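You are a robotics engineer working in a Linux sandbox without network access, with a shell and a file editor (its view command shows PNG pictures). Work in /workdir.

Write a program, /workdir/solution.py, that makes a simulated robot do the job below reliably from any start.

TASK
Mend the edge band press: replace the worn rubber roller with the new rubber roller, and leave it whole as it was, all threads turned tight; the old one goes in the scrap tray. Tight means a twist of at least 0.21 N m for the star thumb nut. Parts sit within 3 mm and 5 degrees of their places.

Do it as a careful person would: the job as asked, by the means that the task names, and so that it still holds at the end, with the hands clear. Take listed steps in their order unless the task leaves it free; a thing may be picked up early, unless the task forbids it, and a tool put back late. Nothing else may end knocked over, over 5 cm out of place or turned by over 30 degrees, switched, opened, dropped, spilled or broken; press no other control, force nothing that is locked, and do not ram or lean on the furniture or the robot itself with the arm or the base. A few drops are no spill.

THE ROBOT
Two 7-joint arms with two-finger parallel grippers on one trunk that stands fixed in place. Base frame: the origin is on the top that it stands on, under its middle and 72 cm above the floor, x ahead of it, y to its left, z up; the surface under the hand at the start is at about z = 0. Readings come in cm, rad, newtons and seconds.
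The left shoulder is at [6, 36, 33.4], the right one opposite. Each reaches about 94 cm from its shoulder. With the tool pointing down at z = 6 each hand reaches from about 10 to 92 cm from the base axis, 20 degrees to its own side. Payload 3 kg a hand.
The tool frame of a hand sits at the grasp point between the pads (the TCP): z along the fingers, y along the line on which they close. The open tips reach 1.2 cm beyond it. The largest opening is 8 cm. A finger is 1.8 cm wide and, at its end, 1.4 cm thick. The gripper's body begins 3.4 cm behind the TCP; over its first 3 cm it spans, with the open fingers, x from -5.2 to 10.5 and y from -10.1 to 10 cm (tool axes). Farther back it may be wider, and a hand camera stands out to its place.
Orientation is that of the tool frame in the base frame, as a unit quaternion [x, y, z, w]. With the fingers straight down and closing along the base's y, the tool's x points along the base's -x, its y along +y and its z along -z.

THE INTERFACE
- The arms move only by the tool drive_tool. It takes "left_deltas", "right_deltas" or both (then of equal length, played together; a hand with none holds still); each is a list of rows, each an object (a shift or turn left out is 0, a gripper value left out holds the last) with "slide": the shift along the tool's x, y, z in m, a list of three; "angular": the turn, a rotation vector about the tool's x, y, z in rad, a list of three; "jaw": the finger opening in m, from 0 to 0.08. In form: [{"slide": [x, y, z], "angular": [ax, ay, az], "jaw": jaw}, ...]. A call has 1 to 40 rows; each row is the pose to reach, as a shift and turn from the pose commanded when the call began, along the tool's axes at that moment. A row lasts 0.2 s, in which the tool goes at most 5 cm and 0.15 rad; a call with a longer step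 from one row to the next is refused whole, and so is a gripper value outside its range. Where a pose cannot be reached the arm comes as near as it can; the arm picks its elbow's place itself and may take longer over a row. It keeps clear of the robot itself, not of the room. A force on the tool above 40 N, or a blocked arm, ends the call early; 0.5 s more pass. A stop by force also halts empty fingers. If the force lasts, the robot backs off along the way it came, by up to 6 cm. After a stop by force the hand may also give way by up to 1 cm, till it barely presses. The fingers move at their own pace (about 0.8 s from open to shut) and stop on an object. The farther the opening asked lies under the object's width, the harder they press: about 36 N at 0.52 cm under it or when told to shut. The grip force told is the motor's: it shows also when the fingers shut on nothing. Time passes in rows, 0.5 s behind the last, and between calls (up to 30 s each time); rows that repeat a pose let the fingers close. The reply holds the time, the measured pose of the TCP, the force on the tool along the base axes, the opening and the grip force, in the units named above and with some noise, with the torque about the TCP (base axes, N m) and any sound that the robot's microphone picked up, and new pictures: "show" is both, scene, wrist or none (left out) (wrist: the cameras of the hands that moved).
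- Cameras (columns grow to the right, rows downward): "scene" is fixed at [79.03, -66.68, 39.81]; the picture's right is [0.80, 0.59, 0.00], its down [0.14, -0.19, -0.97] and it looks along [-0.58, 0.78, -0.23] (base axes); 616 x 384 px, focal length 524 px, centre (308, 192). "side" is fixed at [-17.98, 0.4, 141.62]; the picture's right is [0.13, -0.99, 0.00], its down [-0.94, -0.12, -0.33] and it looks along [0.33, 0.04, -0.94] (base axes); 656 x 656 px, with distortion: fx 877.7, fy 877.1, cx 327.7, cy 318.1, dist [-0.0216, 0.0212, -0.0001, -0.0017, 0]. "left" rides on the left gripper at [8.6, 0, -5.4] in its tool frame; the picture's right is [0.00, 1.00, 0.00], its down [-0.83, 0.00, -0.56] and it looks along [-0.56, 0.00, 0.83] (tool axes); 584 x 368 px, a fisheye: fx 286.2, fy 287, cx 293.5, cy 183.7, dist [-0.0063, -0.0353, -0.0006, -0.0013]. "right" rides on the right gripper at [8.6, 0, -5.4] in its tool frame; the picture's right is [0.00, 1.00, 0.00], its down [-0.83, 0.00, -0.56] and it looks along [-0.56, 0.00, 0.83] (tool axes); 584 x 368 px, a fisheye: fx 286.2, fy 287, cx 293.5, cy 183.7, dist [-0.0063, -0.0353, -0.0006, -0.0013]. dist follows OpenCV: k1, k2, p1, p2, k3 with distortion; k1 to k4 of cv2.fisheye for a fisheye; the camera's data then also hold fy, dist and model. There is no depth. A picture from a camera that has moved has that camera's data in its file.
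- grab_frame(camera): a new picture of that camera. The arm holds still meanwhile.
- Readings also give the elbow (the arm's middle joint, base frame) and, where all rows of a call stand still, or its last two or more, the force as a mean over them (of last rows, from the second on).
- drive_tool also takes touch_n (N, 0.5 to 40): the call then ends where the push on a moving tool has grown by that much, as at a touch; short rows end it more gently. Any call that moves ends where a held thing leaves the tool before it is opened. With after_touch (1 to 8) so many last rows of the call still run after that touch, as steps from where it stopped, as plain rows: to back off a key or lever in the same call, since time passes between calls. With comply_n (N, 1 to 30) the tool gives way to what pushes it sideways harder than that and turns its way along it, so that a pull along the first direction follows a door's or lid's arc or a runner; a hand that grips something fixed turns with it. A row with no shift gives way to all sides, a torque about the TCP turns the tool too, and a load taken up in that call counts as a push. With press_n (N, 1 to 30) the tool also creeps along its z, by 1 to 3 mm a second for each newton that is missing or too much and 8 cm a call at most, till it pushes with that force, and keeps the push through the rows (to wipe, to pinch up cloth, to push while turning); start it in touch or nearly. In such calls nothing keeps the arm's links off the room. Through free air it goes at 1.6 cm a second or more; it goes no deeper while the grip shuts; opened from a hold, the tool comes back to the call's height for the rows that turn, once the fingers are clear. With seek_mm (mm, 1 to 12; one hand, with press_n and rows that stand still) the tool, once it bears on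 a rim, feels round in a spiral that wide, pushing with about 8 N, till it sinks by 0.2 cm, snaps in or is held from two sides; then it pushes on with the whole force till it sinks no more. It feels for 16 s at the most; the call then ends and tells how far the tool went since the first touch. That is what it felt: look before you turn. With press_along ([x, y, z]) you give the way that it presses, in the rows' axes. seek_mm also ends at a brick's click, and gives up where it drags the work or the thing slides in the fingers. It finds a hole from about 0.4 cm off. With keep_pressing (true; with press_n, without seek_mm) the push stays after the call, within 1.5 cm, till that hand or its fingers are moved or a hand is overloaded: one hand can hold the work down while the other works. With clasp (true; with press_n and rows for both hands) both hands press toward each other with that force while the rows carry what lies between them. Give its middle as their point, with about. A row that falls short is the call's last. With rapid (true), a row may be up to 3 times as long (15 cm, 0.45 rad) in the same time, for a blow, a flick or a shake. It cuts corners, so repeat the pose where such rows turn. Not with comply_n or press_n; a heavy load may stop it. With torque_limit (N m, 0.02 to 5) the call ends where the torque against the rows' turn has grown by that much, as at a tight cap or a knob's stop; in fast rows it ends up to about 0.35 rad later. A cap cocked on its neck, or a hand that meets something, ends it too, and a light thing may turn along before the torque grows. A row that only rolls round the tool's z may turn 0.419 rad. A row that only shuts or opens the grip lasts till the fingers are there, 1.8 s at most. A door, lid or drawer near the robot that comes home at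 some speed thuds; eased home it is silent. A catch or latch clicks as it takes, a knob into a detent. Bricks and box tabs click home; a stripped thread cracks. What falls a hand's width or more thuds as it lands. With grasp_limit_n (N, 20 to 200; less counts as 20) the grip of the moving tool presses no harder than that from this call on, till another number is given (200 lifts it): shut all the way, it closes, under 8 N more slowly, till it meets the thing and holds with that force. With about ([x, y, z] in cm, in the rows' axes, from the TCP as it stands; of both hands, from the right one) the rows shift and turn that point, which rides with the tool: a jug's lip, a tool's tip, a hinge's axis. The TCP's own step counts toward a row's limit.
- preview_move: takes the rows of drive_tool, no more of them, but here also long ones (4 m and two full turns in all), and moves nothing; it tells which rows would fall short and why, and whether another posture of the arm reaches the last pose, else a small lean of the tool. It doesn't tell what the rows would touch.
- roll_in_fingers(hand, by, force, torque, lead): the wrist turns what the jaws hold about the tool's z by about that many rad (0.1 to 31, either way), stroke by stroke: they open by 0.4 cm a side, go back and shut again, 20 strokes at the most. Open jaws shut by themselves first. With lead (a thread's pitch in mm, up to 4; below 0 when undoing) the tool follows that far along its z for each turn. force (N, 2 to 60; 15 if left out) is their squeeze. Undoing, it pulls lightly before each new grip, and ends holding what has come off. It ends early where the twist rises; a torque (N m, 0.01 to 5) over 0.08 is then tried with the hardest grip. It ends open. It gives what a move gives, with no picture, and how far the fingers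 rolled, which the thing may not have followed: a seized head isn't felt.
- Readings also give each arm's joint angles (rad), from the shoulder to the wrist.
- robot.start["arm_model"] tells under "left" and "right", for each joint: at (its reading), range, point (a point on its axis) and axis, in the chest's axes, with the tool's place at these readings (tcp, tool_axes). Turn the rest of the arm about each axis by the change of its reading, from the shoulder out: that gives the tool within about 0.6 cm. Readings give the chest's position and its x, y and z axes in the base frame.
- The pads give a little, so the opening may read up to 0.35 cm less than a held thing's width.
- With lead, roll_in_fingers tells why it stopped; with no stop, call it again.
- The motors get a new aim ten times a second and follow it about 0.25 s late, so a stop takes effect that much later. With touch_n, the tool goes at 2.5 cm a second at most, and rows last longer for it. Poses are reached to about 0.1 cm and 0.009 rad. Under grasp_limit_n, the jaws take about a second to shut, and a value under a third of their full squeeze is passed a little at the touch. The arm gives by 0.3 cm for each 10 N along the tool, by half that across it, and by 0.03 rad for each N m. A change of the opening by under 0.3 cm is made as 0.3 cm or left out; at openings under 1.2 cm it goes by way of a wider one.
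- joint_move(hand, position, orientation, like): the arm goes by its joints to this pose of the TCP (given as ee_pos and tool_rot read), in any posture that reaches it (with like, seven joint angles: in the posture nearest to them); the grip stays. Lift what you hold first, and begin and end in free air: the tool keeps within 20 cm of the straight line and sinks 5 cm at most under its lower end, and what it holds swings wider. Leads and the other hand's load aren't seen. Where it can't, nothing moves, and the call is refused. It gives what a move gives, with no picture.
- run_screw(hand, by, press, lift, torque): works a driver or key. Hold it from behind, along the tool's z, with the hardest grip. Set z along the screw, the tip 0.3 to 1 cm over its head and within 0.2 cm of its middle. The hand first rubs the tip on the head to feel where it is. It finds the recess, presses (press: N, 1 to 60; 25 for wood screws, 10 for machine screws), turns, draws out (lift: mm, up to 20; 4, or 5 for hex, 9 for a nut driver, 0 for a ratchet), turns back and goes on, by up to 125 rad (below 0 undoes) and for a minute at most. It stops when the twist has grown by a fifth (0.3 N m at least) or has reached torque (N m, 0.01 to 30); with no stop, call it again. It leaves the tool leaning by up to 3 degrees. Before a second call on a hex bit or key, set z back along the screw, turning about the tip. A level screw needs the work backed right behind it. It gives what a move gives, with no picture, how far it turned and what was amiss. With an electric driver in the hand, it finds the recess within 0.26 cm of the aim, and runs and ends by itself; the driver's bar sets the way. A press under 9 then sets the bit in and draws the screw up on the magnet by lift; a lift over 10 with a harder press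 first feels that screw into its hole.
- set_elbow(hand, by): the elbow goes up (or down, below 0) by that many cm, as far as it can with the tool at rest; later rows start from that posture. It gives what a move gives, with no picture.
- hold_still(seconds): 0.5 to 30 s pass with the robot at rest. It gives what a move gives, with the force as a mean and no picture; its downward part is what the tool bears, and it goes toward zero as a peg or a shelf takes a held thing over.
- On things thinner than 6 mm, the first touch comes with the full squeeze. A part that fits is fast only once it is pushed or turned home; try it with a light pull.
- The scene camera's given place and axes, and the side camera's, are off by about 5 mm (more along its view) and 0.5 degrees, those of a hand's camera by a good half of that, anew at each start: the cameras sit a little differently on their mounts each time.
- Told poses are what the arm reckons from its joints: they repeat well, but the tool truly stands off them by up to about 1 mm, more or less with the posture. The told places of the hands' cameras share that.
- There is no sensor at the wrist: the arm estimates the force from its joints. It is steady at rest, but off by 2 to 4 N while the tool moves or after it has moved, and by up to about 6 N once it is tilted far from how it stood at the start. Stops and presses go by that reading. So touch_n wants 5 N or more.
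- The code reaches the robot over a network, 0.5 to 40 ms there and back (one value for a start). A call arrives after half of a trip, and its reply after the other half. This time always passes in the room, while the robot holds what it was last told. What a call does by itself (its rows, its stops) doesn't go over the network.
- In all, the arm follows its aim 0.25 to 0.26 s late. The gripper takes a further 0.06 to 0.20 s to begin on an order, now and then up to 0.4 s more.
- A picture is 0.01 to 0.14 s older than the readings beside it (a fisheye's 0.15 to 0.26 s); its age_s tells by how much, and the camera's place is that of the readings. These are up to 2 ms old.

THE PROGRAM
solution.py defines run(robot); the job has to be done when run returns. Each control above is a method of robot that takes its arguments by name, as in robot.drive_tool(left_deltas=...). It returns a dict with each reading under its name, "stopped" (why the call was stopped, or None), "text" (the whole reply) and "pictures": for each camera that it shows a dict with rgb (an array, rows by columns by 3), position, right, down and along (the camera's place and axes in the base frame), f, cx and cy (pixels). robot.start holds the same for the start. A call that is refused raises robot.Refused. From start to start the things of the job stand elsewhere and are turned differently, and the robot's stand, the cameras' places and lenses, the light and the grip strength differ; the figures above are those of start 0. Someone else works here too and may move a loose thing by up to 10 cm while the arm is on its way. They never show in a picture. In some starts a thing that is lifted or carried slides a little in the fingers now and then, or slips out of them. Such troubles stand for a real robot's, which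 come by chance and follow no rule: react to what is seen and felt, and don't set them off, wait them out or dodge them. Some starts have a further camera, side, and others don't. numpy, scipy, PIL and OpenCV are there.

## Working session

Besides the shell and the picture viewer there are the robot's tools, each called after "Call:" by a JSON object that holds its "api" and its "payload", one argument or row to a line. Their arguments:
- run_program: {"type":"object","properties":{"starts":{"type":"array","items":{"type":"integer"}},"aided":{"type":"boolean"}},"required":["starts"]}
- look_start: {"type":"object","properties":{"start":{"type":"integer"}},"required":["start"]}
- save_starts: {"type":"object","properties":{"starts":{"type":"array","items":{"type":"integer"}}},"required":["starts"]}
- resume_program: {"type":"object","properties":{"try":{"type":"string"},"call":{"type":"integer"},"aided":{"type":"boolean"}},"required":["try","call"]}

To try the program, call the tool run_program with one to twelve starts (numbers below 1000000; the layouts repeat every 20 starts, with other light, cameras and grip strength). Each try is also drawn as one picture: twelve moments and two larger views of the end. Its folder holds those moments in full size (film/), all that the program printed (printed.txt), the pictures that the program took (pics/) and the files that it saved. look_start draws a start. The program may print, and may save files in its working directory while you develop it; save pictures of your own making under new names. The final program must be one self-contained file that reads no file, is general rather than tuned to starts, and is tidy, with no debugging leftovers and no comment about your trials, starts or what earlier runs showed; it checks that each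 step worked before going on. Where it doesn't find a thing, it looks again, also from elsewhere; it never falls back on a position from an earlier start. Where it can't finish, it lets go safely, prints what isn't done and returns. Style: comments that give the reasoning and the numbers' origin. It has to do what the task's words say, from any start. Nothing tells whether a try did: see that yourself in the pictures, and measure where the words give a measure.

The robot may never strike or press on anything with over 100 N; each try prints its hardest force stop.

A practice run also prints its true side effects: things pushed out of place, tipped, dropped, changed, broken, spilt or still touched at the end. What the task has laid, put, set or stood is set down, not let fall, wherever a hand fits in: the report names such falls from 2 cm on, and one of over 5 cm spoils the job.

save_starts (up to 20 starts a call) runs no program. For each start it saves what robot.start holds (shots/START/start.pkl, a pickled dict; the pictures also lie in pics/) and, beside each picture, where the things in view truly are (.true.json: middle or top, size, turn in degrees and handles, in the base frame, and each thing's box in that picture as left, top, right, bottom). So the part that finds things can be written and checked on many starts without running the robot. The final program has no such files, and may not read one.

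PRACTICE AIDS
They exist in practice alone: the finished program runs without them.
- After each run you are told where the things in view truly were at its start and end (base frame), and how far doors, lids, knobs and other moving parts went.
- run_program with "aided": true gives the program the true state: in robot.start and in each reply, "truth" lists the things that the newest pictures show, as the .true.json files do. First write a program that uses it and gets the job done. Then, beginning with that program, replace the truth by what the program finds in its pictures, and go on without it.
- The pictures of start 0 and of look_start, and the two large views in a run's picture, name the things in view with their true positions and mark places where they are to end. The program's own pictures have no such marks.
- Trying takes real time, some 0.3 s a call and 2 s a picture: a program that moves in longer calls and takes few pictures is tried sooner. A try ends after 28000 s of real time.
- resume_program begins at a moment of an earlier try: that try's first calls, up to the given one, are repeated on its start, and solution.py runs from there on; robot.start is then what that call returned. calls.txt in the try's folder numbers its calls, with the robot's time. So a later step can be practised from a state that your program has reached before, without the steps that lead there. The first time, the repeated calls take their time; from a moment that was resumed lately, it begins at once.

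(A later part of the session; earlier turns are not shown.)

```bash
cd /workdir; cat src/d_workplace.py
```

```text
# ------------------------------------------------------ finding the things

class Workplace:
    """The arms, the things on the board, and the ways of finding out where these are."""

    def __init__(self, robot):
        self.right, self.left = Arm(robot, 'right'), Arm(robot, 'left')
        self.press = None       # the frame of the press, once it is found
        self.first_look = None  # the press and a view of it, to measure shifts against

        # The long parts are laid by in front of the press, far enough apart for the
        # fingers; the small ones to the right of them, out of their way.
        aside = (10, -18)
        holes = [circle(0.5, 0, y, 0.4) for y in (-STUD, -5, 0, 5, STUD)]
        self.nuts = [Nut('star nut', (3.2, 2.1), ('red',), (0, y, 13.55), aside, 1.7)
                     for y in (-STUD, STUD)]
        self.guard = Part('finger guard', (5.2, 23.6, 0.5), ('yellow',), (0, 0, 12.25),
                          (20, 0), 1.05, guard_stripes(), (1.8,))
        self.spacers = [Part('spacer sleeve', (2.0, 1.8), ('black',), (0, y, 11.1), aside, 1.4)
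                        for y in (-STUD, STUD)]
        self.yoke = Part('yoke', (2.8, 22.8, 0.8), ('steel', 'black'), (0, 0, 9.8),
                         (13, 0), 1.3, holes, (4.4, 2.6, 1.1))
        self.collar = Part('brass collar', (2.8, 1.2), ('yellow',), (0, 0, 8.8), aside, 1.35)
        self.worn = Part('worn roller', (4.4, 4.0), ('brown', 'black'), (0, 0, 6.2), aside, 3.4)
        self.new = Part('new roller', (4.4, 4.0), ('orange',), (0, 0, 6.2), aside, 3.4)
        self.tray = Tray('scrap tray', (10, 12, 3.5), ('blue',))
        self.stack = [*self.nuts, self.guard, *self.spacers, self.yoke, self.collar, self.worn]
        self.things = [*self.stack, self.new, self.tray]

    # -- what is known

    def seat_of(self, part):
        return part.at(self.press.world(part.seat), self.press.rot)

    def set_press(self, press):
        self.press = press
        for part in self.things:
            if part.state == 'seated':
                part.put(self.seat_of(part), 'seated')

    def solids(self, *without):
        if self.press is None:
            return list(ROBOT)
        fixtures = [solid.at(self.press.world(solid.pos), self.press.rot @ solid.rot)
                    for solid in press_fixtures()]
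        things = [part for part in self.things if part not in without and part.state != 'unknown']
        if self.tray in without:
            # What lies in the tray goes with it.
            things = [part for part in things if not self.tray.contains(part)]
        return [*ROBOT, *fixtures, *things]

    def terrain(self, *without):
        return Terrain([piece for solid in self.solids(*without) for piece in solid.pieces()])

    # -- getting a view

    def other(self, arm):
        return self.left if arm is self.right else self.right

    def use(self, arm):
        if not self.other(arm).parked:
            self.other(arm).park(self.terrain())
        arm.unpark()
        return arm

    def arm_for(self, pos):
        """The right arm if it can work there, since only its camera is calibrated."""
        return self.left if self.left.near(pos) and not self.right.near(pos) else self.right

    def view_from(self, arm, pos, rot):
        """A picture with the hand at this pose, or None if it cannot get there."""
        if not self.use(arm).travel(pos, rot, self.terrain()):
            return None
        if pos[2] > 30:
            arm.unwind()
        view = arm.look()
        view.yaw = heading(rot)
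        # The wood's colour is the median over the board (before that is found, over the
        # bench in front of the robot, most of which the board covers).
        x, y = np.meshgrid(np.arange(-6, 25), np.arange(-35, 36))
        points = np.c_[x.ravel(), y.ravel(), np.full(x.size, BOARD)]
        if self.press is None:
            points += (24, 5, 0)
        else:
            points = self.press.world(points)
            points = points[self.terrain().height(points, 1.8) < BOARD + 0.1]
        pixels = view.project(points)
        pixels = pixels[view.inside(pixels)]
        if len(pixels) > 100 or arm.wood is None:
            arm.wood = np.median(sample(view.tint, pixels), axis=0)
        view.wood = arm.wood
        return view

    def overviews(self):
        """Views from high up with the camera nearly straight down, each from a new place."""
        for x, y in ((9, -10), (2, 0), (16, 2), (8, -24), (9, 12)):
            pos = np.array([24.0 + x, 8 + y, 36]) if self.press is None else self.press.world([x, y, 36])
            view = self.right.near(pos) and self.view_from(self.right, pos, down(0, 25))
            if view:
                yield view

    def close_view(self, part, unlike=None):
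        """A near view of the place where the part is thought to be.

        It comes from a side where nothing hides the part, for a long part broadside, and
        if unlike is a yaw, from well away from that.
        """
        arm, others, everything = self.use(self.arm_for(part.pos)), self.terrain(part), self.terrain()
        rim = part.at(part.pos + 0.3 * UP).corners()
        options = []
        for yaw in np.arange(0, 360, 15) + heading(part.rot) * (not part.round):
            rot = down(yaw)
            # 27 degrees off the vertical puts the part a little above the picture's middle.
            sight = turn('z', yaw) @ turn('y', -27) @ -UP
            for farther in (0, 4, 8, 13):
                eye = part.pos - (16 + 0.4 * part.half.max() + farther) * sight
                pos = eye - rot @ CAMERA
                hand = pos + hand_cloud(arm.opening) @ rot.T
                if arm.reaches(pos, rot) and everything.clearance(hand, 1.8) > 1.5:
                    lines = rim + np.linspace(0.03, 1, 50)[:, None, None] * (eye - rim)
                    hidden = (lines[..., 2] < others.height(lines)).any(0).mean()
                    cost = 8 * hidden + farther / 6 + abs(arm.swing(pos, rot)) / 180
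                    if unlike is not None:
                        cost += 6 * (abs(wrap(yaw - unlike)) < 70)
                    elif not part.round:
                        cost += 4 * abs(np.sin(np.radians(yaw - heading(part.rot))))
                    options.append((cost, pos, rot))
                    break
        options.sort(key=lambda option: option[0])
        return next(filter(None, (self.view_from(arm, pos, rot) for _, pos, rot in options)), None)

    # -- reading a view

    def look_alikes(self, part, view):
        """The mask of the pixels in which other things may show the part's colours."""
        mask = np.zeros(view.rgb.shape[:2], np.uint8)
        # Higher things are drawn later, since they hide lower ones.
        for solid in sorted(self.solids(part), key=lambda solid: solid.pos[2]):
            if solid.colours:
                alike = bool(set(solid.colours) & set(part.colours))
                mask[view.cover([solid.shown().outline(view.eye)])] = alike
            if solid in (self.guard, self.yoke) and 'black' in part.colours:
                # Steel looks black only on its shaded sides; of these tops only the marks do.
                top = solid.world(solid.half * [(-1, -1, 1), (1, -1, 1), (1, 1, 1), (-1, 1, 1)])
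                mask[view.cover([along_ring(top, 0.4)])] = False
                mask[view.cover([solid.world(mark) for mark in solid.marks])] = True
        return cv2.dilate(mask, np.ones((7, 7))) > 0

    def blobs(self, part, view):
        """The patches of the part's colours that no other thing accounts for, of a fitting size."""
        pixels = view.pixels()
        ground = view.on_plane(pixels, BOARD)
        if self.press is None:
            beyond = np.hypot(ground[..., 0] - 25, ground[..., 1] / 2) > 24
        else:
            # The leaflets show the parts too, and the bench is as grey as steel.
            x, y, _ = np.moveaxis(self.press.local(ground), -1, 0)
            back, side = (-8, 42) if 'steel' in part.colours else (-20, 48)
            beyond = (x > 26) | (x < back) | (np.abs(y) > side)
        unseen = beyond | ~view.inside(pixels)
        blind = unseen | self.look_alikes(part, view) | view.coloured(part.HIDDEN_BY)
        mask = (view.coloured(part.colours) & ~unseen).astype(np.uint8)
        count, labels = cv2.connectedComponents(cv2.morphologyEx(mask, cv2.MORPH_OPEN, np.ones((3, 3))))
        labels[blind] = 0
        found = []
        for label in np.nonzero(np.bincount(labels.ravel(), minlength=count)[1:] > 40)[0] + 1:
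            blob = Blob(view, labels == label, blind)
            drawn = view.cover([rough_pose(part, blob, BOARD + part.half[2]).shown().outline(view.eye)])
            if 0.2 < len(blob.points) / max(drawn.sum(), 1) < 3.5:
                found.append(blob)
        return found

    def nearest_blob(self, part, view):
        if view is None:
            return None
        expected = view.project(part.pos)
        return min(self.blobs(part, view), key=lambda blob: length(blob.middle - expected), default=None)

    def resting_poses(self, part, blob, terrain, upright=False):
        """The part fitted to a blob in each way that it may rest on what lies behind that."""
        ray = blob.view.eye + np.outer(np.arange(5, 90, 0.1), blob.view.rays(blob.middle))
        ground = terrain.height(ray, -0.6)  # nothing rests on the tip of a peg
        poses = []
        for rot, height in part.rests(heading(rough_pose(part, blob, BOARD).rot)):
            if rot[2, 2] > 0.9 or not upright:
                support = ground[np.argmax(ray[:, 2] - height <= ground)]
                pose = part.at(rough_pose(part, blob, support + height).pos, rot)
                poses.append(fit_outline(pose, [blob], 3))
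        return poses

    def best_pose(self, part, blobs, terrain):
        """The pose that best explains two blobs seen from different sides, and its overlap."""
        # The left camera is not calibrated, so its two views may disagree by a cm or more.
        agree = 0.5 if self.arm_for(part.pos) is self.right else 1.6
        options = []
        for pose in self.resting_poses(part, blobs[0], terrain):
            other = fit_outline(pose, blobs[1:], 2)
            if length(other.pos - pose.pos) < agree and not pose.belied([blobs[0].view]):
                # A part mostly rests flat, so that wins over a free fit that is no better.
                score = (blobs[0].overlap(pose) + blobs[1].overlap(other)) / 2 + 0.07
                options.append((score, pose.at((pose.pos + other.pos) / 2), 'level'))
        if part.seat is not None:
            middle = crossing(blobs)[0]
            starts = [rough_pose(part, blobs[0], middle[2]).at(middle), self.seat_of(part)]
            if part.round:
                starts += [part.at(middle, turn('z', yaw) @ turn('y', lean))
                           for yaw in range(0, 360, 60) for lean in (50, 90)]
            for start in starts:
                pose = fit_outline(start, blobs, 6)
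                if pose.belied([blob.view for blob in blobs]):
                    pose = pose.flipped()
                options.append((np.mean([blob.overlap(pose) for blob in blobs]), pose, 'askew'))
        return max(options, key=lambda option: option[0], default=(0, part, 'askew'))

    def examine(self, part):
        """Look closely where the part is thought to be.  True if it is there; its pose is then set."""
        terrain = self.terrain(part)
        blob = self.nearest_blob(part, self.close_view(part))
        if blob is None:
            return False
        pose = max(self.resting_poses(part, blob, terrain, upright=True), key=blob.overlap)
        state = 'level'
        # One view will do for a part that stands as the hand left it, or as it was last seen.
        # The farther it is from there, the better it has to fit.
        if part.state != 'level' or blob.overlap(pose) < 0.62 + 0.25 * length(pose.pos - part.pos):
            if length(blob.middle - blob.view.project(part.pos)) > 45:
                part.put(pose, 'askew')
                blob = self.nearest_blob(part, self.close_view(part))
            other = blob and self.close_view(part, unlike=blob.view.yaw)
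            pairs = [[blob, second] for second in self.blobs(part, other)] if other else []
            if not pairs:
                return False
            score, pose, state = self.best_pose(part, min(pairs, key=lambda p: crossing(p)[1]), terrain)
            if score < 0.6:
                return False
        # Of two like ends the higher counts as the top.  If the part lies, it is the end that
        # did before, or else the one away from the press, as after toppling off the board.
        top = 10 * UP + (2 * part.rot[:, 2] + (pose.pos - self.press.pos) / 50) * (1, 1, 0)
        if part.EITHER_WAY_UP and pose.rot[:, 2] @ top < 0:
            pose = pose.flipped()
        # The stripes cover a fifth of the guard's top; its underside is plain.
        part.overturned = part is self.guard and blob.dark_share() < 0.1
        if pose.lean() > 12 or part.overturned:
            state = 'askew'
        if state == 'level' and part.marks:
            pose = fit_marks(pose, blob.view)
        if part.seat is not None and pose.lean() < 8 and not part.overturned:
            off = pose.pos - self.seat_of(part).pos
            if length(off[:2]) < 0.6 and abs(off[2]) < 1.0:
                pose, state = self.seat_of(part), 'seated'
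        part.put(pose, state)
        part.seen_from = blob.view.yaw
        return True

    def glimpses(self, part, view):
        """Likely poses of a part in an overview, the best fitting first."""
        terrain = self.terrain(part)
        options = [(blob.overlap(pose), pose) for blob in self.blobs(part, view)
                   for pose in [max(self.resting_poses(part, blob, terrain, True), key=blob.overlap)]]
        return [pose for score, pose in sorted(options, key=lambda option: -option[0]) if score > 0.3]

    def feel_yoke(self):
        """Find the yoke if it is on its pegs, where it looks like the steel round it.

        Seen end on, it then hides the coloured roller and base along its middle.  The shut
        fingers feel how high its ends are, and so press it home if it only hangs.
        """
        arm, seat = self.right, self.seat_of(self.yoke)
        if self.view_of_press(90).shows(Solid((1.6, 16, 0.1), seat.pos, seat.rot, seat.colours)) < 0.9:
            return False
        arm.set_jaws(0)
        self.yoke.put(seat.at(seat.pos + 4.4 * UP), 'askew')  # the highest that it can be
        heights = {}
        for y in (-7.4, 7.4, -7.4):  # midway between a pin and a stud
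            pos = seat.world([0, y, seat.half[2] + FINGERTIP])
            if not arm.travel(pos, seat.rot @ down(90), self.terrain()):
                raise Mishap('the right hand cannot get at the yoke')
            arm.land(pos[2])
            heights[y] = arm.pos[2] - pos[2]
            arm.follow([(pos + 6 * UP, arm.rot)], 1.5)
        if max(heights.values()) < 0.25:
            self.yoke.put(seat, 'seated')
        else:
            tilt = turn('x', np.degrees(np.arctan2(heights[7.4] - heights[-7.4], 14.8)))
            self.yoke.put(seat.at(seat.pos + np.mean([*heights.values()]) * UP, seat.rot @ tilt), 'askew')
        return True

    def locate(self, part):
        """Find a loose thing: first where it should be, then all over the board."""
        if part is self.yoke and length(self.press.local(part.pos)[:2]) < 4 and self.feel_yoke():
            return
        if part.state != 'unknown' and self.examine(part):
            return
        part.state = 'unknown'
        for view in self.overviews():
            for pose in self.glimpses(part, view)[:3]:
                part.put(pose, 'askew')
                if self.examine(part):
                    return
                part.state = 'unknown'
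        raise Stuck(f'the {part.name} is not to be found')

    def take_stock(self, also=()):
        """Check in an overview that the loose things, and also these, are where they should be."""
        view = next(self.overviews(), None)
        if view is None:
            raise Mishap('the right hand finds no way to a view of the board')
        for part in self.things:
            if (part.state in ('level', 'askew') or part in also) and view.shows(part) < 0.4:
                last_seen = copy.copy(part)
                try:
                    self.locate(part)
                except Stuck:
                    # Another part may lie on it; it is looked for again when it is needed.
                    part.put(last_seen, 'askew')

    # -- the press

    def find_press(self):
        """Find the press by its yellow guard, and calibrate the right camera on the stripes."""
        for overview in self.overviews():
            # Seen against the board, the raised guard looks larger than it is.
            poses = [(blob, fit_outline(rough_pose(self.guard, blob, self.guard.seat[2]), [blob], 3))
                     for blob in self.blobs(self.guard, overview)]
            poses = [pose for blob, pose in poses if blob.overlap(pose) > 0.7]
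            if not poses:
                continue
            guard = poses[0]
            for part in self.stack:
                part.state = 'seated'
            self.set_press(Solid((0, 0), np.r_[guard.pos[:2], 0], guard.rot))
            # Turns of the hand show the mount's shift, moves along the guard its twist,
            # and different heights its lean.
            views = [self.view_from(self.right, self.press.world(pos), self.press.rot @ down(yaw))
                     for pos, yaw in (((3, -7, 25), 0), ((1, 5, 19), 0), ((0, 0, 18.5), 90),
                                      ((0, 5, 19), 180), ((-1, -6, 21), 180))]
            views = list(filter(None, views))
            if len(views) < 4:
                continue
            mount, guard, miss = calibrate(guard, views)
            if miss < 0.6:
                self.right.mount = mount
                overview.correct(mount)
                self.set_press(Solid((0, 0), np.r_[guard.pos[:2], 0], guard.rot))
                self.first_look = (self.press, self.view_of_press())
                return overview
        raise Stuck('the press is not to be found')

    def view_of_press(self, yaw=0):
        view = self.view_from(self.right, self.press.world([0, 0, 19]), self.press.rot @ down(yaw))
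        if view is None:
            raise Mishap('the right hand finds no way to a view of the press')
        return view

    def check_press(self):
        """The press is not fixed to the board, and the work on it may have shifted it."""
        self.set_press(follow_press(self.press, self.view_of_press(), *self.first_look))

    def survey(self):
        """Find the press, the tray and the new roller."""
        overview = self.find_press()
        for part in (self.tray, self.new):
            poses = self.glimpses(part, overview)
            if poses:
                part.put(poses[0], 'askew')
        for part in (self.tray, self.new):
            if part.state == 'unknown':
                self.locate(part)
```

```bash
cd /workdir; sed -n 1,300p src/e_job.py
```

```text
# ----------------------------------------------------------------- the job

PITCH = 0.125     # of the studs' thread
ENGAGED = 0.76    # length of thread in a tight nut, which makes 6.1 turns
STROKE = 4.7      # rad; as much as the wrist can turn in one go
# The job asks for 0.21 N m.  The torque reading is off by up to 0.1 N m, and the fingers
# slip on the star at about 0.5 N m.
TIGHT = 0.33
TRIES = 10


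class Job(Workplace):

    def __init__(self, robot):
        super().__init__(robot)
        self.tried = []  # the grasps that were tried in this step

    # -- taking a part and putting it down

    def fits(self, arm, width, pos, rot, terrain, room, rough=False):
        """Whether the open hand has room at a pose: (cost, height to add, opening), or None.

        It may go up to room higher.  A wide opening and a wide berth are preferred, and a
        wider opening still for a part whose place is known only roughly.
        """
        if not arm.reaches(pos, rot):
            return None
        choices = [(3.0, 1.2)] * rough + [(1.5, 1.2), (1.4, 0.8), (1.2, 0.4), (0.8, 0.2)]
        for rank, (extra, margin) in enumerate(choices):
            opening = min(width + extra, 8.0)
            lack = max(0, 0.06 - terrain.clearance(pos + hand_cloud(opening) @ rot.T, margin))
            if lack <= room:
                return rank + 2 * lack, lack, opening
        return None

    def grasps(self, arm, part, terrain=None):
        """The poses at which an arm can take a part, the best first: (position, turn, opening)."""
        terrain, options = terrain or self.terrain(part), []
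        rough = arm is self.left or part.state == 'askew'
        for cost, pos, rot, room in part.holds():
            fit = self.fits(arm, part.span(rot), pos, rot, terrain, room, rough)
            if fit:
                cost += fit[0] + abs(arm.swing(pos, rot)) / 360
                # What did not work before is likely to fail in the same way again.
                cost += sum(2 for place, turned in self.tried
                            if length(place - pos) < 1.5 and length(spin_between(turned, rot)) < 0.5)
                if part.state == 'level' and part.seen_from is not None:
                    # A look tells less well how far off a part is than how far aside, so
                    # let the fingers, which centre it, close along the line of sight.
                    cost += abs(np.cos(np.radians(heading(rot) - part.seen_from)))
                options.append((cost, pos + fit[1] * UP, rot, fit[2]))
        return [option[1:] for option in sorted(options, key=lambda option: option[0])]

    def approach(self, arm, part, grasps):
        """Bring the open fingers down round a part, by the first grasp that the arm can follow."""
        terrain = self.terrain()
        self.use(arm)
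        for pos, rot, opening in grasps[:8]:
            if opening != arm.opening:
                arm.set_jaws(opening)
            self.tried.append((pos, rot))
            if arm.travel(pos, rot, terrain):
                break
        else:
            raise Mishap(f'the {arm.side} hand cannot get at the {part.name}')
        stopped = arm.feel(pos + 0.6 * UP, rot, 0.5) and arm.feel(pos + 0.6 * UP, rot)
        if not stopped:
            arm.feel(pos + 0.3 * UP, rot)
            arm.feel(pos, rot, 0.15) and arm.feel(pos, rot, 0.15)
        if arm.pos[2] > pos[2] + 0.25:
            raise Mishap(f'something is in the way of the fingers at the {part.name}')

    def grip(self, arm, part):
        """Close on a part; 0.8 under its width the fingers press with their full force."""
        width = part.span(arm.rot)
        arm.set_jaws(max(width - 0.8, 0))
        if not arm.grips() or arm.read('finger_gap') > width + 0.5:
            part.state = 'askew'
            raise Mishap(f'the fingers did not close on the {part.name} as they should')

    def hold(self, arm, part, pose):
        """Note that the part, at this pose, is now in the hand; the fingers have centred it."""
        offset = (pose.pos - arm.pos) @ arm.rot * (1, 0, 1)
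        rot = arm.rot.T @ pose.rot
        if not part.round:
            # They have also squared it up.
            side = np.sign(rot[1, 0]) * np.array([0.0, 1.0, 0.0])
            up = rot[:, 2] * (1, 0, 1) / length(rot[::2, 2])
            rot = np.c_[side, np.cross(up, side), up]
        arm.load, arm.part = part.at(offset, rot), part
        arm.load.width = pose.span(arm.rot)
        part.state = 'unknown'

    def lift_clear(self, arm):
        """Raise the held part straight up off its pegs or from between its neighbours."""
        # A tilted long part wedges on its pegs, the more so the harder it is pulled.  It comes
        # free when its low end is raised.
        pose = arm.carried()
        slope = 0 if pose.round else np.arcsin(pose.rot[2, 1])
        if abs(slope) > 0.03:
            arm.feel(arm.pos + abs(slope) * pose.half[1] * UP, spin(-slope * pose.rot[:, 0]) @ arm.rot)
        rise = -self.terrain().clearance(arm.carried().cloud(), 0.4)
        height, rot = arm.pos[2] + max(rise, 0) + SLIDE + arm.droop, arm.rot
        if not arm.feel_to(height, step=0.45):
            return
        # It may have tilted in the fingers; which way, trying shows.
        for tilt in () if pose.round else (6, -6, 9, -9):
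            arm.feel(arm.pos - 0.1 * UP)
            arm.feel(arm.pos + 0.8 * UP, rot @ turn('y', tilt), 0.15)
            if not arm.feel_to(height):
                return
        # A bore that rubs on its pin takes a firmer pull than a touch.
        if arm.feel_to(height, step=0.2, force=2 * arm.TOUCH):
            raise Mishap(f'the {arm.part.name} sticks')

    def pick(self, arm, part):
        if part in self.nuts and part.state == 'seated':
            return self.unscrew(part)
        self.approach(arm, part, self.grasps(self.use(arm), part))
        self.grip(arm, part)
        self.hold(arm, part, part)
        return self.lift_clear(arm)

    def release(self, arm, opening, pose, state):
        """Open the fingers, note where the part is, and draw the hand up out of the way."""
        arm.part.put(pose, state)
        arm.let_go(opening)
        self.withdraw(arm)

    def withdraw(self, arm):
        hand = arm.pos + hand_cloud(arm.opening) @ arm.rot.T
        rise = 1.5 - self.terrain().clearance(hand, 1.8)
        if rise > 0:
            arm.follow([(arm.pos + rise * UP, arm.rot)], 1.5)

    def turns_for(self, arm, choosy):
        """The turns of the hand in which it may put down what it holds, with their costs."""
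        load = arm.load
        if not load.round:
            return [(0, self.press.rot @ turn('z', flip) @ load.rot.T) for flip in (0, 180)]
        tilts = load.rightings(load.rot[:, 2])
        # What the hand holds straight goes down straight.
        spread = 0 if tilts[0][1] == 0 else 1.5
        return [(cost, down(yaw, tilt)) for cost, tilt in tilts for yaw in range(0, 360, 10)
                if cost <= tilts[0][0] + spread or not choosy]

    def placings(self, arm, middle, terrain, choosy=True):
        """Poses of the hand that bring the held part's middle there, the best first.

        Each is (how tight the fit is, position, turn, opening).
        """
        options = []
        for cost, rot in self.turns_for(arm, choosy):
            pos = middle - rot @ arm.load.pos
            if arm.load.round and abs(arm.carried(pos, rot).rot[2, 2]) < 0.99:
                pos[2] -= terrain.clearance(arm.carried(pos, rot).cloud())
            # Where the fingertips reach lower than the part, it slides the last 3 mm itself.
            fit = self.fits(arm, arm.load.width, pos, rot, terrain, 0.4)
            if fit:
                cost += fit[0] + abs(arm.swing(pos, rot)) / 360
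                options.append((cost, fit[0], pos + fit[1] * UP, rot, fit[2]))
        return [option[1:] for option in sorted(options, key=lambda option: option[0])]

    def set_down(self, arm, pos, rot, opening, terrain):
        """Carry the part to a pose, lower it till it rests, and let go.  False if there is no way."""
        if not arm.travel(pos, rot, terrain):
            return False
        highest = pos[2] + SLIDE + arm.droop  # at which the part may touch down
        if arm.pos[2] > highest + 0.5:
            arm.follow([(np.r_[pos[:2], highest + 0.2], rot)], 1.2)
        arm.land(pos[2])
        if arm.pos[2] > highest:
            raise Mishap(f'something lies where the {arm.part.name} was to go')
        # What was askew when it was taken may have been misjudged.
        self.release(arm, opening, arm.carried().settled(terrain), 'askew' if arm.droop else 'level')
        return True

    def can_retake(self, pose, terrain):
        """Whether the right hand has room to take a part let go there in about the best way."""
        holds = pose.settled(terrain).holds()
        least = min(hold[0] for hold in holds)
        return any(self.fits(self.right, pose.width + 0.4, pos, rot, terrain, room)
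                   for cost, pos, rot, room in holds if cost < least + 1.5)

    def free_spots(self, part, terrain, gap):
        """Places with a gap of bare board round the part, the nearest to its own spot first."""
        x, y = np.meshgrid(np.arange(7, 24.0), np.arange(-38, 20.0))
        spots = np.c_[x.ravel(), y.ravel(), np.full(x.size, BOARD + part.half[2])]
        costs = np.hypot(*(spots[:, :2] - part.spot).T)
        if part.round:
            costs += 30 * (np.abs(spots[:, 1]) < 16)  # keep off the long parts' way
        # The tray may be out of the right hand's reach, so the left must get at the worn roller.
        arms = (self.right, self.left) if part is self.worn else (self.right,)
        for middle in self.press.world(spots[np.argsort(costs)]):
            footprint = part.at(middle, self.press.rot).cloud()
            if (all(arm.near(middle) for arm in arms) and terrain.height(footprint).min() > BOARD - 0.1
                    and terrain.height(footprint, gap).max() < BOARD + 0.1):
                yield middle

    def free_places(self, arm, terrain, choosy):
        """Placings on the board; choosy ones leave the part upright and easy to take again."""
        spots = self.free_spots(arm.part, terrain, 2.6 if choosy else 1.2)
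        for middle in itertools.islice(spots, 150):
            for fit, pos, rot, opening in self.placings(arm, middle, terrain, choosy)[:12:3]:
                if not choosy or fit < 2.4 and self.can_retake(arm.carried(pos, rot), terrain):
                    yield pos, rot, opening

    def lay_by(self, arm):
        terrain = self.terrain()
        for choosy in (True, False):
            for placing in itertools.islice(self.free_places(arm, terrain, choosy), 16):
                if self.set_down(arm, *placing, terrain):
                    return
        raise Mishap(f'there is no free place for the {arm.part.name}')

    def make_ready(self, part, arm):
        """See to it that the part stands level and well measured where this arm can take it."""
        for _ in range(5):
            if part.state != 'seated':
                self.locate(part)
            grasps = self.grasps(arm, part)
            if grasps and part.state != 'askew':
                pos, rot, _ = grasps[0]
                if abs(part.local(pos)[1]) < 0.5 and rot[2, 2] < -0.99:
                    return
            self.move_aside(part)
        raise Mishap(f'the {part.name} will not stand')

    def move_aside(self, part):
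        """Take a part, however it lies, and lay it by as nearly upright as one go allows."""
        for _ in range(4):
            arm = self.arm_that_grips(part)
            if arm:
                self.pick(arm, part)
                return self.lay_by(self.hand_over(arm) if part.overturned else arm)
            self.make_room(part)
            self.locate(part)
        raise Mishap(f'there is no room to grip the {part.name}')

    def arm_that_grips(self, part, *gone):
        """An arm that has room to take the part, or would have with those things gone."""
        first, terrain = self.arm_for(part.pos), self.terrain(part, *gone)
        return next((arm for arm in (first, self.other(first)) if self.grasps(arm, part, terrain)), None)

    def make_room(self, part):
        """For a part that has fallen close to other things: move it, or one of them, away."""
        movable = [other for other in self.things if other.state in ('level', 'askew')
                   and other not in (part, self.tray) and self.arm_that_grips(other)]
        movable.sort(key=lambda other: length(other.pos - part.pos))
        in_the_way = [other for other in movable if self.arm_that_grips(part, other)]
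        if not in_the_way and self.drag_out(part):
            return
        if not movable:
            raise Mishap(f'the {part.name} lies where the hand cannot get at it')
        other = (in_the_way or movable)[0]
        self.locate(other)
        self.move_aside(other)

    def ways_out(self, arm, part, terrain):
        """Shifts, the shortest first, that slide a part past all else to where it can be gripped."""
        cloud = part.cloud()
        bears = min(terrain.clearance(cloud), 0) - 0.3
        for distance, yaw in itertools.product(np.arange(1, 10, 0.7), range(0, 360, 45)):
            direction = turn('z', heading(part.rot) + yaw)[:, 0]
            # It may end a little short of the aim or beyond it.
            goals = (part.at(part.pos + (distance + off) * direction) for off in (-0.35, 0.35))
            if (terrain.clearance(swept(cloud, distance * direction)) > bears
                    and all(self.grasps(arm, goal.settled(terrain), terrain) for goal in goals)):
                yield distance * direction

    def drag_out(self, part):
        """Slide or roll a part away under the shut fingers.  False if there is no way to.

        They grip it better than it grips the wood.  Told to go 3 mm lower than its top, the
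        arm gives, and presses with about 10 N.
        """
        arm, terrain = self.use(self.arm_for(part.pos)), self.terrain(part)
        for shift, margin in itertools.product(self.ways_out(arm, part, terrain), (1.2, 0.6, 0.2)):
            # Near a long part's leading edge the fingers are farther from what it lies against.
            place = part.pos[:2] + shift[:2] / length(shift) * 0.7 * (not part.round) * part.rot[2, 2] ** 2
            top = np.r_[place, part.top(*place[:, None])]
            for tilt, yaw in itertools.product(TILTS, range(0, 360, 15)):
                rot = down(heading(part.rot) + yaw, tilt)
                pos = top - rot @ (-0.9 * np.sign(tilt), 0, FINGERTIP)  # the tips' lowest edge
                if (arm.reaches(pos, rot) and arm.reaches(pos + shift, rot)
                        and terrain.clearance(swept(pos + hand_cloud(0) @ rot.T, shift), margin) > 0.1):
                    arm.set_jaws(0)
                    if arm.travel(pos, rot, self.terrain()):
                        arm.land(pos[2])
                        pos = arm.pos - 0.3 * UP
                        arm.follow([(pos, rot)], 0.5)
                        arm.feel(pos + shift, rot, 0.5, 2 * arm.TOUCH)
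                        part.put(part.at(part.pos + shift), 'askew')
                        self.withdraw(arm)
                        return True
        return False

    def hand_over(self, giver):
        """Turn the held guard over by giving it to the other hand, which is returned.
```

```bash
cd /workdir; sed -n 301,600p src/e_job.py; cat dev/rex.py dev/ed.py dev/build.sh
```

```text
        The hands meet face to face and grip 3 cm apart, as a finger is 1.8 wide.
        """
        taker, part, terrain = self.other(giver), giver.part, self.terrain()
        try:
            giver.face_other(terrain)
            taker.face_other(terrain)
            taker.set_jaws(8)
            giver.follow([((giver.facing + taker.facing) / 2, giver.rot)], 2.0)
            pose = giver.carried().flipped()
            gripped = pose.local(giver.pos)[1]
            pos = pose.world([0, gripped - np.copysign(3, gripped), part.grip - part.half[2]])
            rot = min((pose.rot @ down(yaw) for yaw in (90, -90)), key=lambda option: option[2, 0])
            taker.follow([(pos - 5 * rot[:, 2], rot)], 2.0)
            if taker.feel(pos, rot) and taker.feel(pos, rot):
                raise Mishap('something is in the way between the hands')
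            self.grip(taker, pose)
            self.hold(taker, part, pose)
            giver.let_go(8)
            part.overturned = False
        finally:
            for arm in sorted((giver, taker), key=lambda arm: bool(arm.load)):
                if not arm.load:
                    arm.set_jaws(8)
                arm.face_down()
                if not arm.load:
                    arm.park(terrain)
        return taker

    # -- the nuts

    def held_by_thread(self):
        """Pull lightly; if the nut does not come, let the pull off again."""
        arm = self.right
        start, rot = arm.pos, arm.rot
        held = arm.feel_to(start[2] + 0.9, start[2], step=0.15)
        if held:
            arm.follow([(start, rot)], 1.0)
        return held

    def unscrew(self, nut):
        arm = self.use(self.right)
        pos = nut.world([0, 0, nut.grip - nut.half[2] + ENGAGED * (nut.strokes == 0)])
        loose = nut.width + 0.8
        wrists = arm.stroke_start(-STROKE) - np.arange(4)
        self.approach(arm, nut, [(pos, down(arm.yaw_at(pos, wrist)), loose + 0.5) for wrist in wrists])
        self.grip(arm, nut)
        advance = 0.0
        for _ in range(nut.STROKES + 6):
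            if nut.strokes == 0:
                self.hold(arm, nut, nut.at(nut.pos + ENGAGED * UP))
                if not self.held_by_thread():
                    return self.lift_clear(arm)
                arm.load, nut.state = None, 'seated'
            if arm.stroke(-STROKE, (loose, advance)) or not arm.grips():
                nut.state = 'askew'
                raise Mishap('the nut could not be turned')
            nut.strokes = max(nut.strokes - 1, 0)
            advance = -PITCH * STROKE / (2 * np.pi)
        raise Mishap('the nut does not come off')

    def screw_on(self, nut):
        """Start the held nut on its stud and run it down.  False if the thread did not take."""
        arm, terrain = self.right, self.terrain()
        middle = self.seat_of(nut).pos + ENGAGED * UP
        rot = down(arm.yaw_at(middle, arm.stroke_start(STROKE)))
        pos = middle - rot @ arm.load.pos
        self.lower_onto_pegs(pos, rot, terrain, 0.25)
        # The fingers must not open before the thread holds the nut.
        for _ in range(2):
            arm.stroke(STROKE)
            if self.held_by_thread():
                break
            self.lift_clear(arm)
            self.lower_onto_pegs(pos, rot, terrain, -0.1)
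        else:
            return False
        nut.put(self.seat_of(nut), 'seated')
        arm.load, nut.strokes = None, 1
        # Quick strokes up to a turn short of the seat.
        while nut.strokes < 7:
            nut.strokes += 1
            if arm.stroke(STROKE, (nut.width + 0.8, PITCH * STROKE / (2 * np.pi)), torque_limit=0.45):
                break
        return True

    def tighten(self, nut):
        """Turn the nut in the fingers till the twist has risen to TIGHT twice running."""
        arm, turned, stops = self.right, nut.strokes * STROKE, 0
        nut.strokes = nut.STROKES
        for _ in range(7):
            stop = arm.call('roll_in_fingers', hand='right', by=8 if stops == 0 else 2, force=30,
                            lead=10 * PITCH, torque=TIGHT)
            turned += arm.reading['fingers rolled']
            stops = stops + 1 if 'twist' in stop else 0
            if stops == 2:
                break
        arm.set_jaws(nut.width + 1.5)
        self.withdraw(arm)
        if stops < 2:
            raise Mishap('the nut does not come tight')
        # It must have run down nearly its whole thread, or something under it sits high.
        if turned / (2 * np.pi) * PITCH < ENGAGED - 0.2:
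            raise Mishap('the nut came tight too early')

    # -- building up

    def lower_onto_pegs(self, pos, rot, terrain, slack):
        """Lower the held part to its seat.  False if it stays more than slack above that."""
        arm = self.right
        if not arm.travel(pos, rot, terrain):
            raise Mishap(f'the hand finds no way to the seat of the {arm.part.name}')
        for ledge in arm.load.ledges:
            arm.feel(pos + (ledge + 0.1) * UP, rot)
            arm.rock_down(pos + (ledge - 0.1) * UP, rot)
        arm.feel(np.r_[pos[:2], arm.pos[2] - 0.3], rot)
        arm.land(pos[2])
        for _ in range(4):
            if arm.pos[2] < pos[2] + slack:
                return True
            before = arm.pos[2]
            arm.seek()
            if arm.pos[2] > before - 0.15:
                break
        return arm.pos[2] < pos[2] + slack

    def slip_on(self, part):
        """Put the held part on its pegs.  False if it will not go down."""
        arm, terrain = self.right, self.terrain()
        seat = self.seat_of(part)
        options = self.placings(arm, seat.pos, terrain)
        if not options:
            raise Mishap(f'there is no room for the hand at the seat of the {part.name}')
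        _, pos, rot, opening = options[0]
        # The lowest place at which a part can catch leaves its middle 0.7 above its seat.
        if not self.lower_onto_pegs(pos, rot, terrain, 0.55):
            return False
        self.release(arm, opening, seat, 'seated')
        return True

    # -- the steps, each of which is tried again after a mishap

    def stand_new_roller(self):
        """This comes first, so that the press is not taken apart in vain."""
        self.make_ready(self.new, self.right)

    def take_off(self, part):
        self.take_stock()
        if part.state != 'seated':
            self.locate(part)
        self.move_aside(part)

    def scrap(self, part):
        self.take_stock()
        for _ in range(4):
            self.locate(self.tray)
            if part.state != 'seated':
                self.locate(part)
                if self.tray.contains(part):
                    return
            arm = self.arm_for(self.tray.pos)
            if part.state == 'askew' or not self.grasps(arm, part) or (arm is self.left and part.state == 'seated'):
                self.move_aside(part)
                continue
            self.pick(arm, part)
            terrain = self.terrain()
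            middle = np.r_[self.tray.pos[:2], terrain.height(self.tray.pos) + part.half[2]]
            options = self.placings(arm, middle, terrain)[:8]
            if not any(self.set_down(arm, *option[1:], terrain) for option in options):
                raise Mishap('the hand cannot get into the tray')
        raise Mishap('the worn roller is not in the tray')

    def put_on(self, part):
        self.take_stock()
        self.check_press()
        self.make_ready(part, self.right)
        self.pick(self.right, part)
        if not (self.screw_on(part) if part in self.nuts else self.slip_on(part)):
            raise Mishap(f'the {part.name} did not go on')
        if part in self.nuts:
            self.tighten(part)

    def inspect(self):
        """A last look at what can still be seen: the guard, the nuts and the tray."""
        outer = (self.guard, *self.nuts)
        self.scrap(self.worn)
        self.take_stock(outer)
        for part in outer:
            if part.state != 'seated':
                raise Stuck(f'the {part.name} is not in its place')

    # -- mishaps

    def recover(self, mishap):
        """Get both hands empty and clear after a mishap."""
        for _ in range(4):
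            try:
                for arm in (self.right, self.left):
                    if arm.load:
                        self.get_rid_of_load(arm)
                    elif isinstance(mishap, Slip) and mishap.arm is arm:
                        # It has fallen about straight down.
                        pose = mishap.last_seen
                        ground = self.terrain().height(pose.pos) + pose.half[2]
                        arm.part.put(pose.at(np.r_[pose.pos[:2], min(ground, pose.pos[2])]), 'askew')
                    if arm.part and arm.pos[2] < 30:
                        arm.set_jaws(max(arm.opening, arm.part.width + 1.2))
                    self.withdraw(arm)
                return
            except Mishap as further:
                print(f'While recovering: {further}.')
                mishap = further

    def get_rid_of_load(self, arm):
        """Lay the held part by; failing that, lower it where it is till it rests."""
        try:
            arm.load.state = 'askew'  # it may have turned in the fingers
            self.lift_clear(arm)
            self.lay_by(arm)
        except Slip:
            raise
        except Mishap:
            if arm.load:
                arm.feel_to(FINGERTIP)
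                self.release(arm, arm.load.width + 1.2, arm.carried(), 'askew')

    def persist(self, step, *arguments):
        self.tried.clear()
        for _ in range(TRIES):
            try:
                return step(*arguments)
            except Mishap as mishap:
                print(f'Trying again, as {mishap}.')
                self.recover(mishap)
        raise Stuck(f'a step failed {TRIES} times')

    def steps(self):
        """What is to be done, in order: (what it achieves, the step, its part if any)."""
        above = self.stack[:-1]
        return [('things found', self.survey),
                ('new roller made ready', self.stand_new_roller),
                *((f'{part.name} taken off', self.take_off, part) for part in above),
                ('worn roller put in the scrap tray', self.scrap, self.worn),
                *((f'{part.name} put on', self.put_on, part) for part in (self.new, *above[::-1])),
                ('work inspected', self.inspect)]

    def clear_hands(self):
        for arm in (self.right, self.left):
            try:
                if arm.load:
                    self.get_rid_of_load(arm)
                self.withdraw(arm)
                arm.park(self.terrain())
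            except Mishap as mishap:
                print(f'While clearing the hands: {mishap}.')


def run(robot):
    job = Job(robot)
    to_do = job.steps()
    try:
        while to_do:
            job.persist(*to_do[0][1:])
            to_do.pop(0)
        print('The press is mended, and the worn roller is in the scrap tray.')
    except Stuck as reason:
        print(f'Stopped, as {reason}.  Not done: {", ".join(step[0] for step in to_do)}.')
    job.clear_hands()
"""rex.py glob : replay every two-view examination of the logs with the current code."""
import sys,re,glob,time; sys.path.insert(0,'/workdir/dev')
from rp import *
np.set_printoptions(precision=1,suppress=True)
tot=bad=0
for f in sorted(sum((glob.glob(f'/workdir/runs/{g}/log.txt') for g in sys.argv[1:]),[])):
    d=f[:-7]; pics=[]; best=False
    for l in open(f):
        if ' pic ' in l and glob.glob(d+'v%04d.pkl'%int(l.split()[0])): pics.append(int(l.split()[0]))
        if l.startswith('BEST'): best=True
        if l.startswith('EXAM'):
            m=re.search(r'EXAM (.*) (True|False) (\w+) \[(.*?)\] lean (\d+).*TRUE., (\[.*?\]), (\d+),',l)
            if m and best:
                job,v1=load(d+'v%04d.pkl'%pics[-2]); job2,v2=load(d+'v%04d.pkl'%pics[-1]); job=job2
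                true=np.array(eval(m[6])); old=np.array(m[4].split(),float); tilt=int(m[7])
                p=min((q for q in job.things if q.name==m[1]),key=lambda q:S.length(q.pos-old))
                if v1.side=='left': job.arm_for=lambda pos:job.left
                T=job.terrain(p); b=job.nearest_blob(p,v1); pairs=[[b,s] for s in job.blobs(p,v2)] if b else []
                def err(pos,lean): 
                    dl=abs(lean-tilt) if 'nut' in p.name else abs(min(lean,180-lean)-min(tilt,180-tilt))
                    return S.length(pos-true),dl
                eo=err(old,int(m[5])) if m[2]=='True' else (9,99)
                if pairs:
                    sc,pose,st=job.best_pose(p,min(pairs,key=lambda q:S.crossing(q)[1]),T); en=err(pose.pos,pose.lean()) if sc>=0.6 else (9,99)
                else: sc,st,en=0,'none',(9,99)
                isbad=lambda e:e[0]>0.6 or e[1]>20
                tot+=1; bad+=isbad(en)
                if isbad(en) or isbad(eo): print(f[14:25],pics[-1],p.name,job.press.local(true),tilt,'| old %.1f %d'%eo,m[3],'| new %.1f %d'%en,st,'%.2f'%sc,'BAD' if isbad(en) else '',flush=True)
            best=False
print(bad,'of',tot)
def sub(f,a,b):
    s=open(f).read(); assert s.count(a)==1,(f,a,s.count(a)); open(f,'w').write(s.replace(a,b))
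def cut(f,a,b,new):
    s=open(f).read(); assert s.count(a)==1,(f,a,s.count(a)); i=s.index(a); j=s.index(b,i) if b else len(s); open(f,'w').write(s[:i]+new+s[j:])
G,V,A,W,J,H=['/workdir/'+x for x in ('src/a_geometry.py','src/b_vision.py','src/c_arm.py','src/d_workplace.py','src/e_job.py','dev/hook.py')]
#!/bin/sh
# build.sh [dev [extra.py]]
cd /workdir; cat src/*.py > solution.py
[ "$1" = dev ] && cat dev/hook.py $2 >> solution.py
python -c "import runpy,os; os.chdir('/tmp'); runpy.run_path('/workdir/solution.py')" && wc -l solution.py
```

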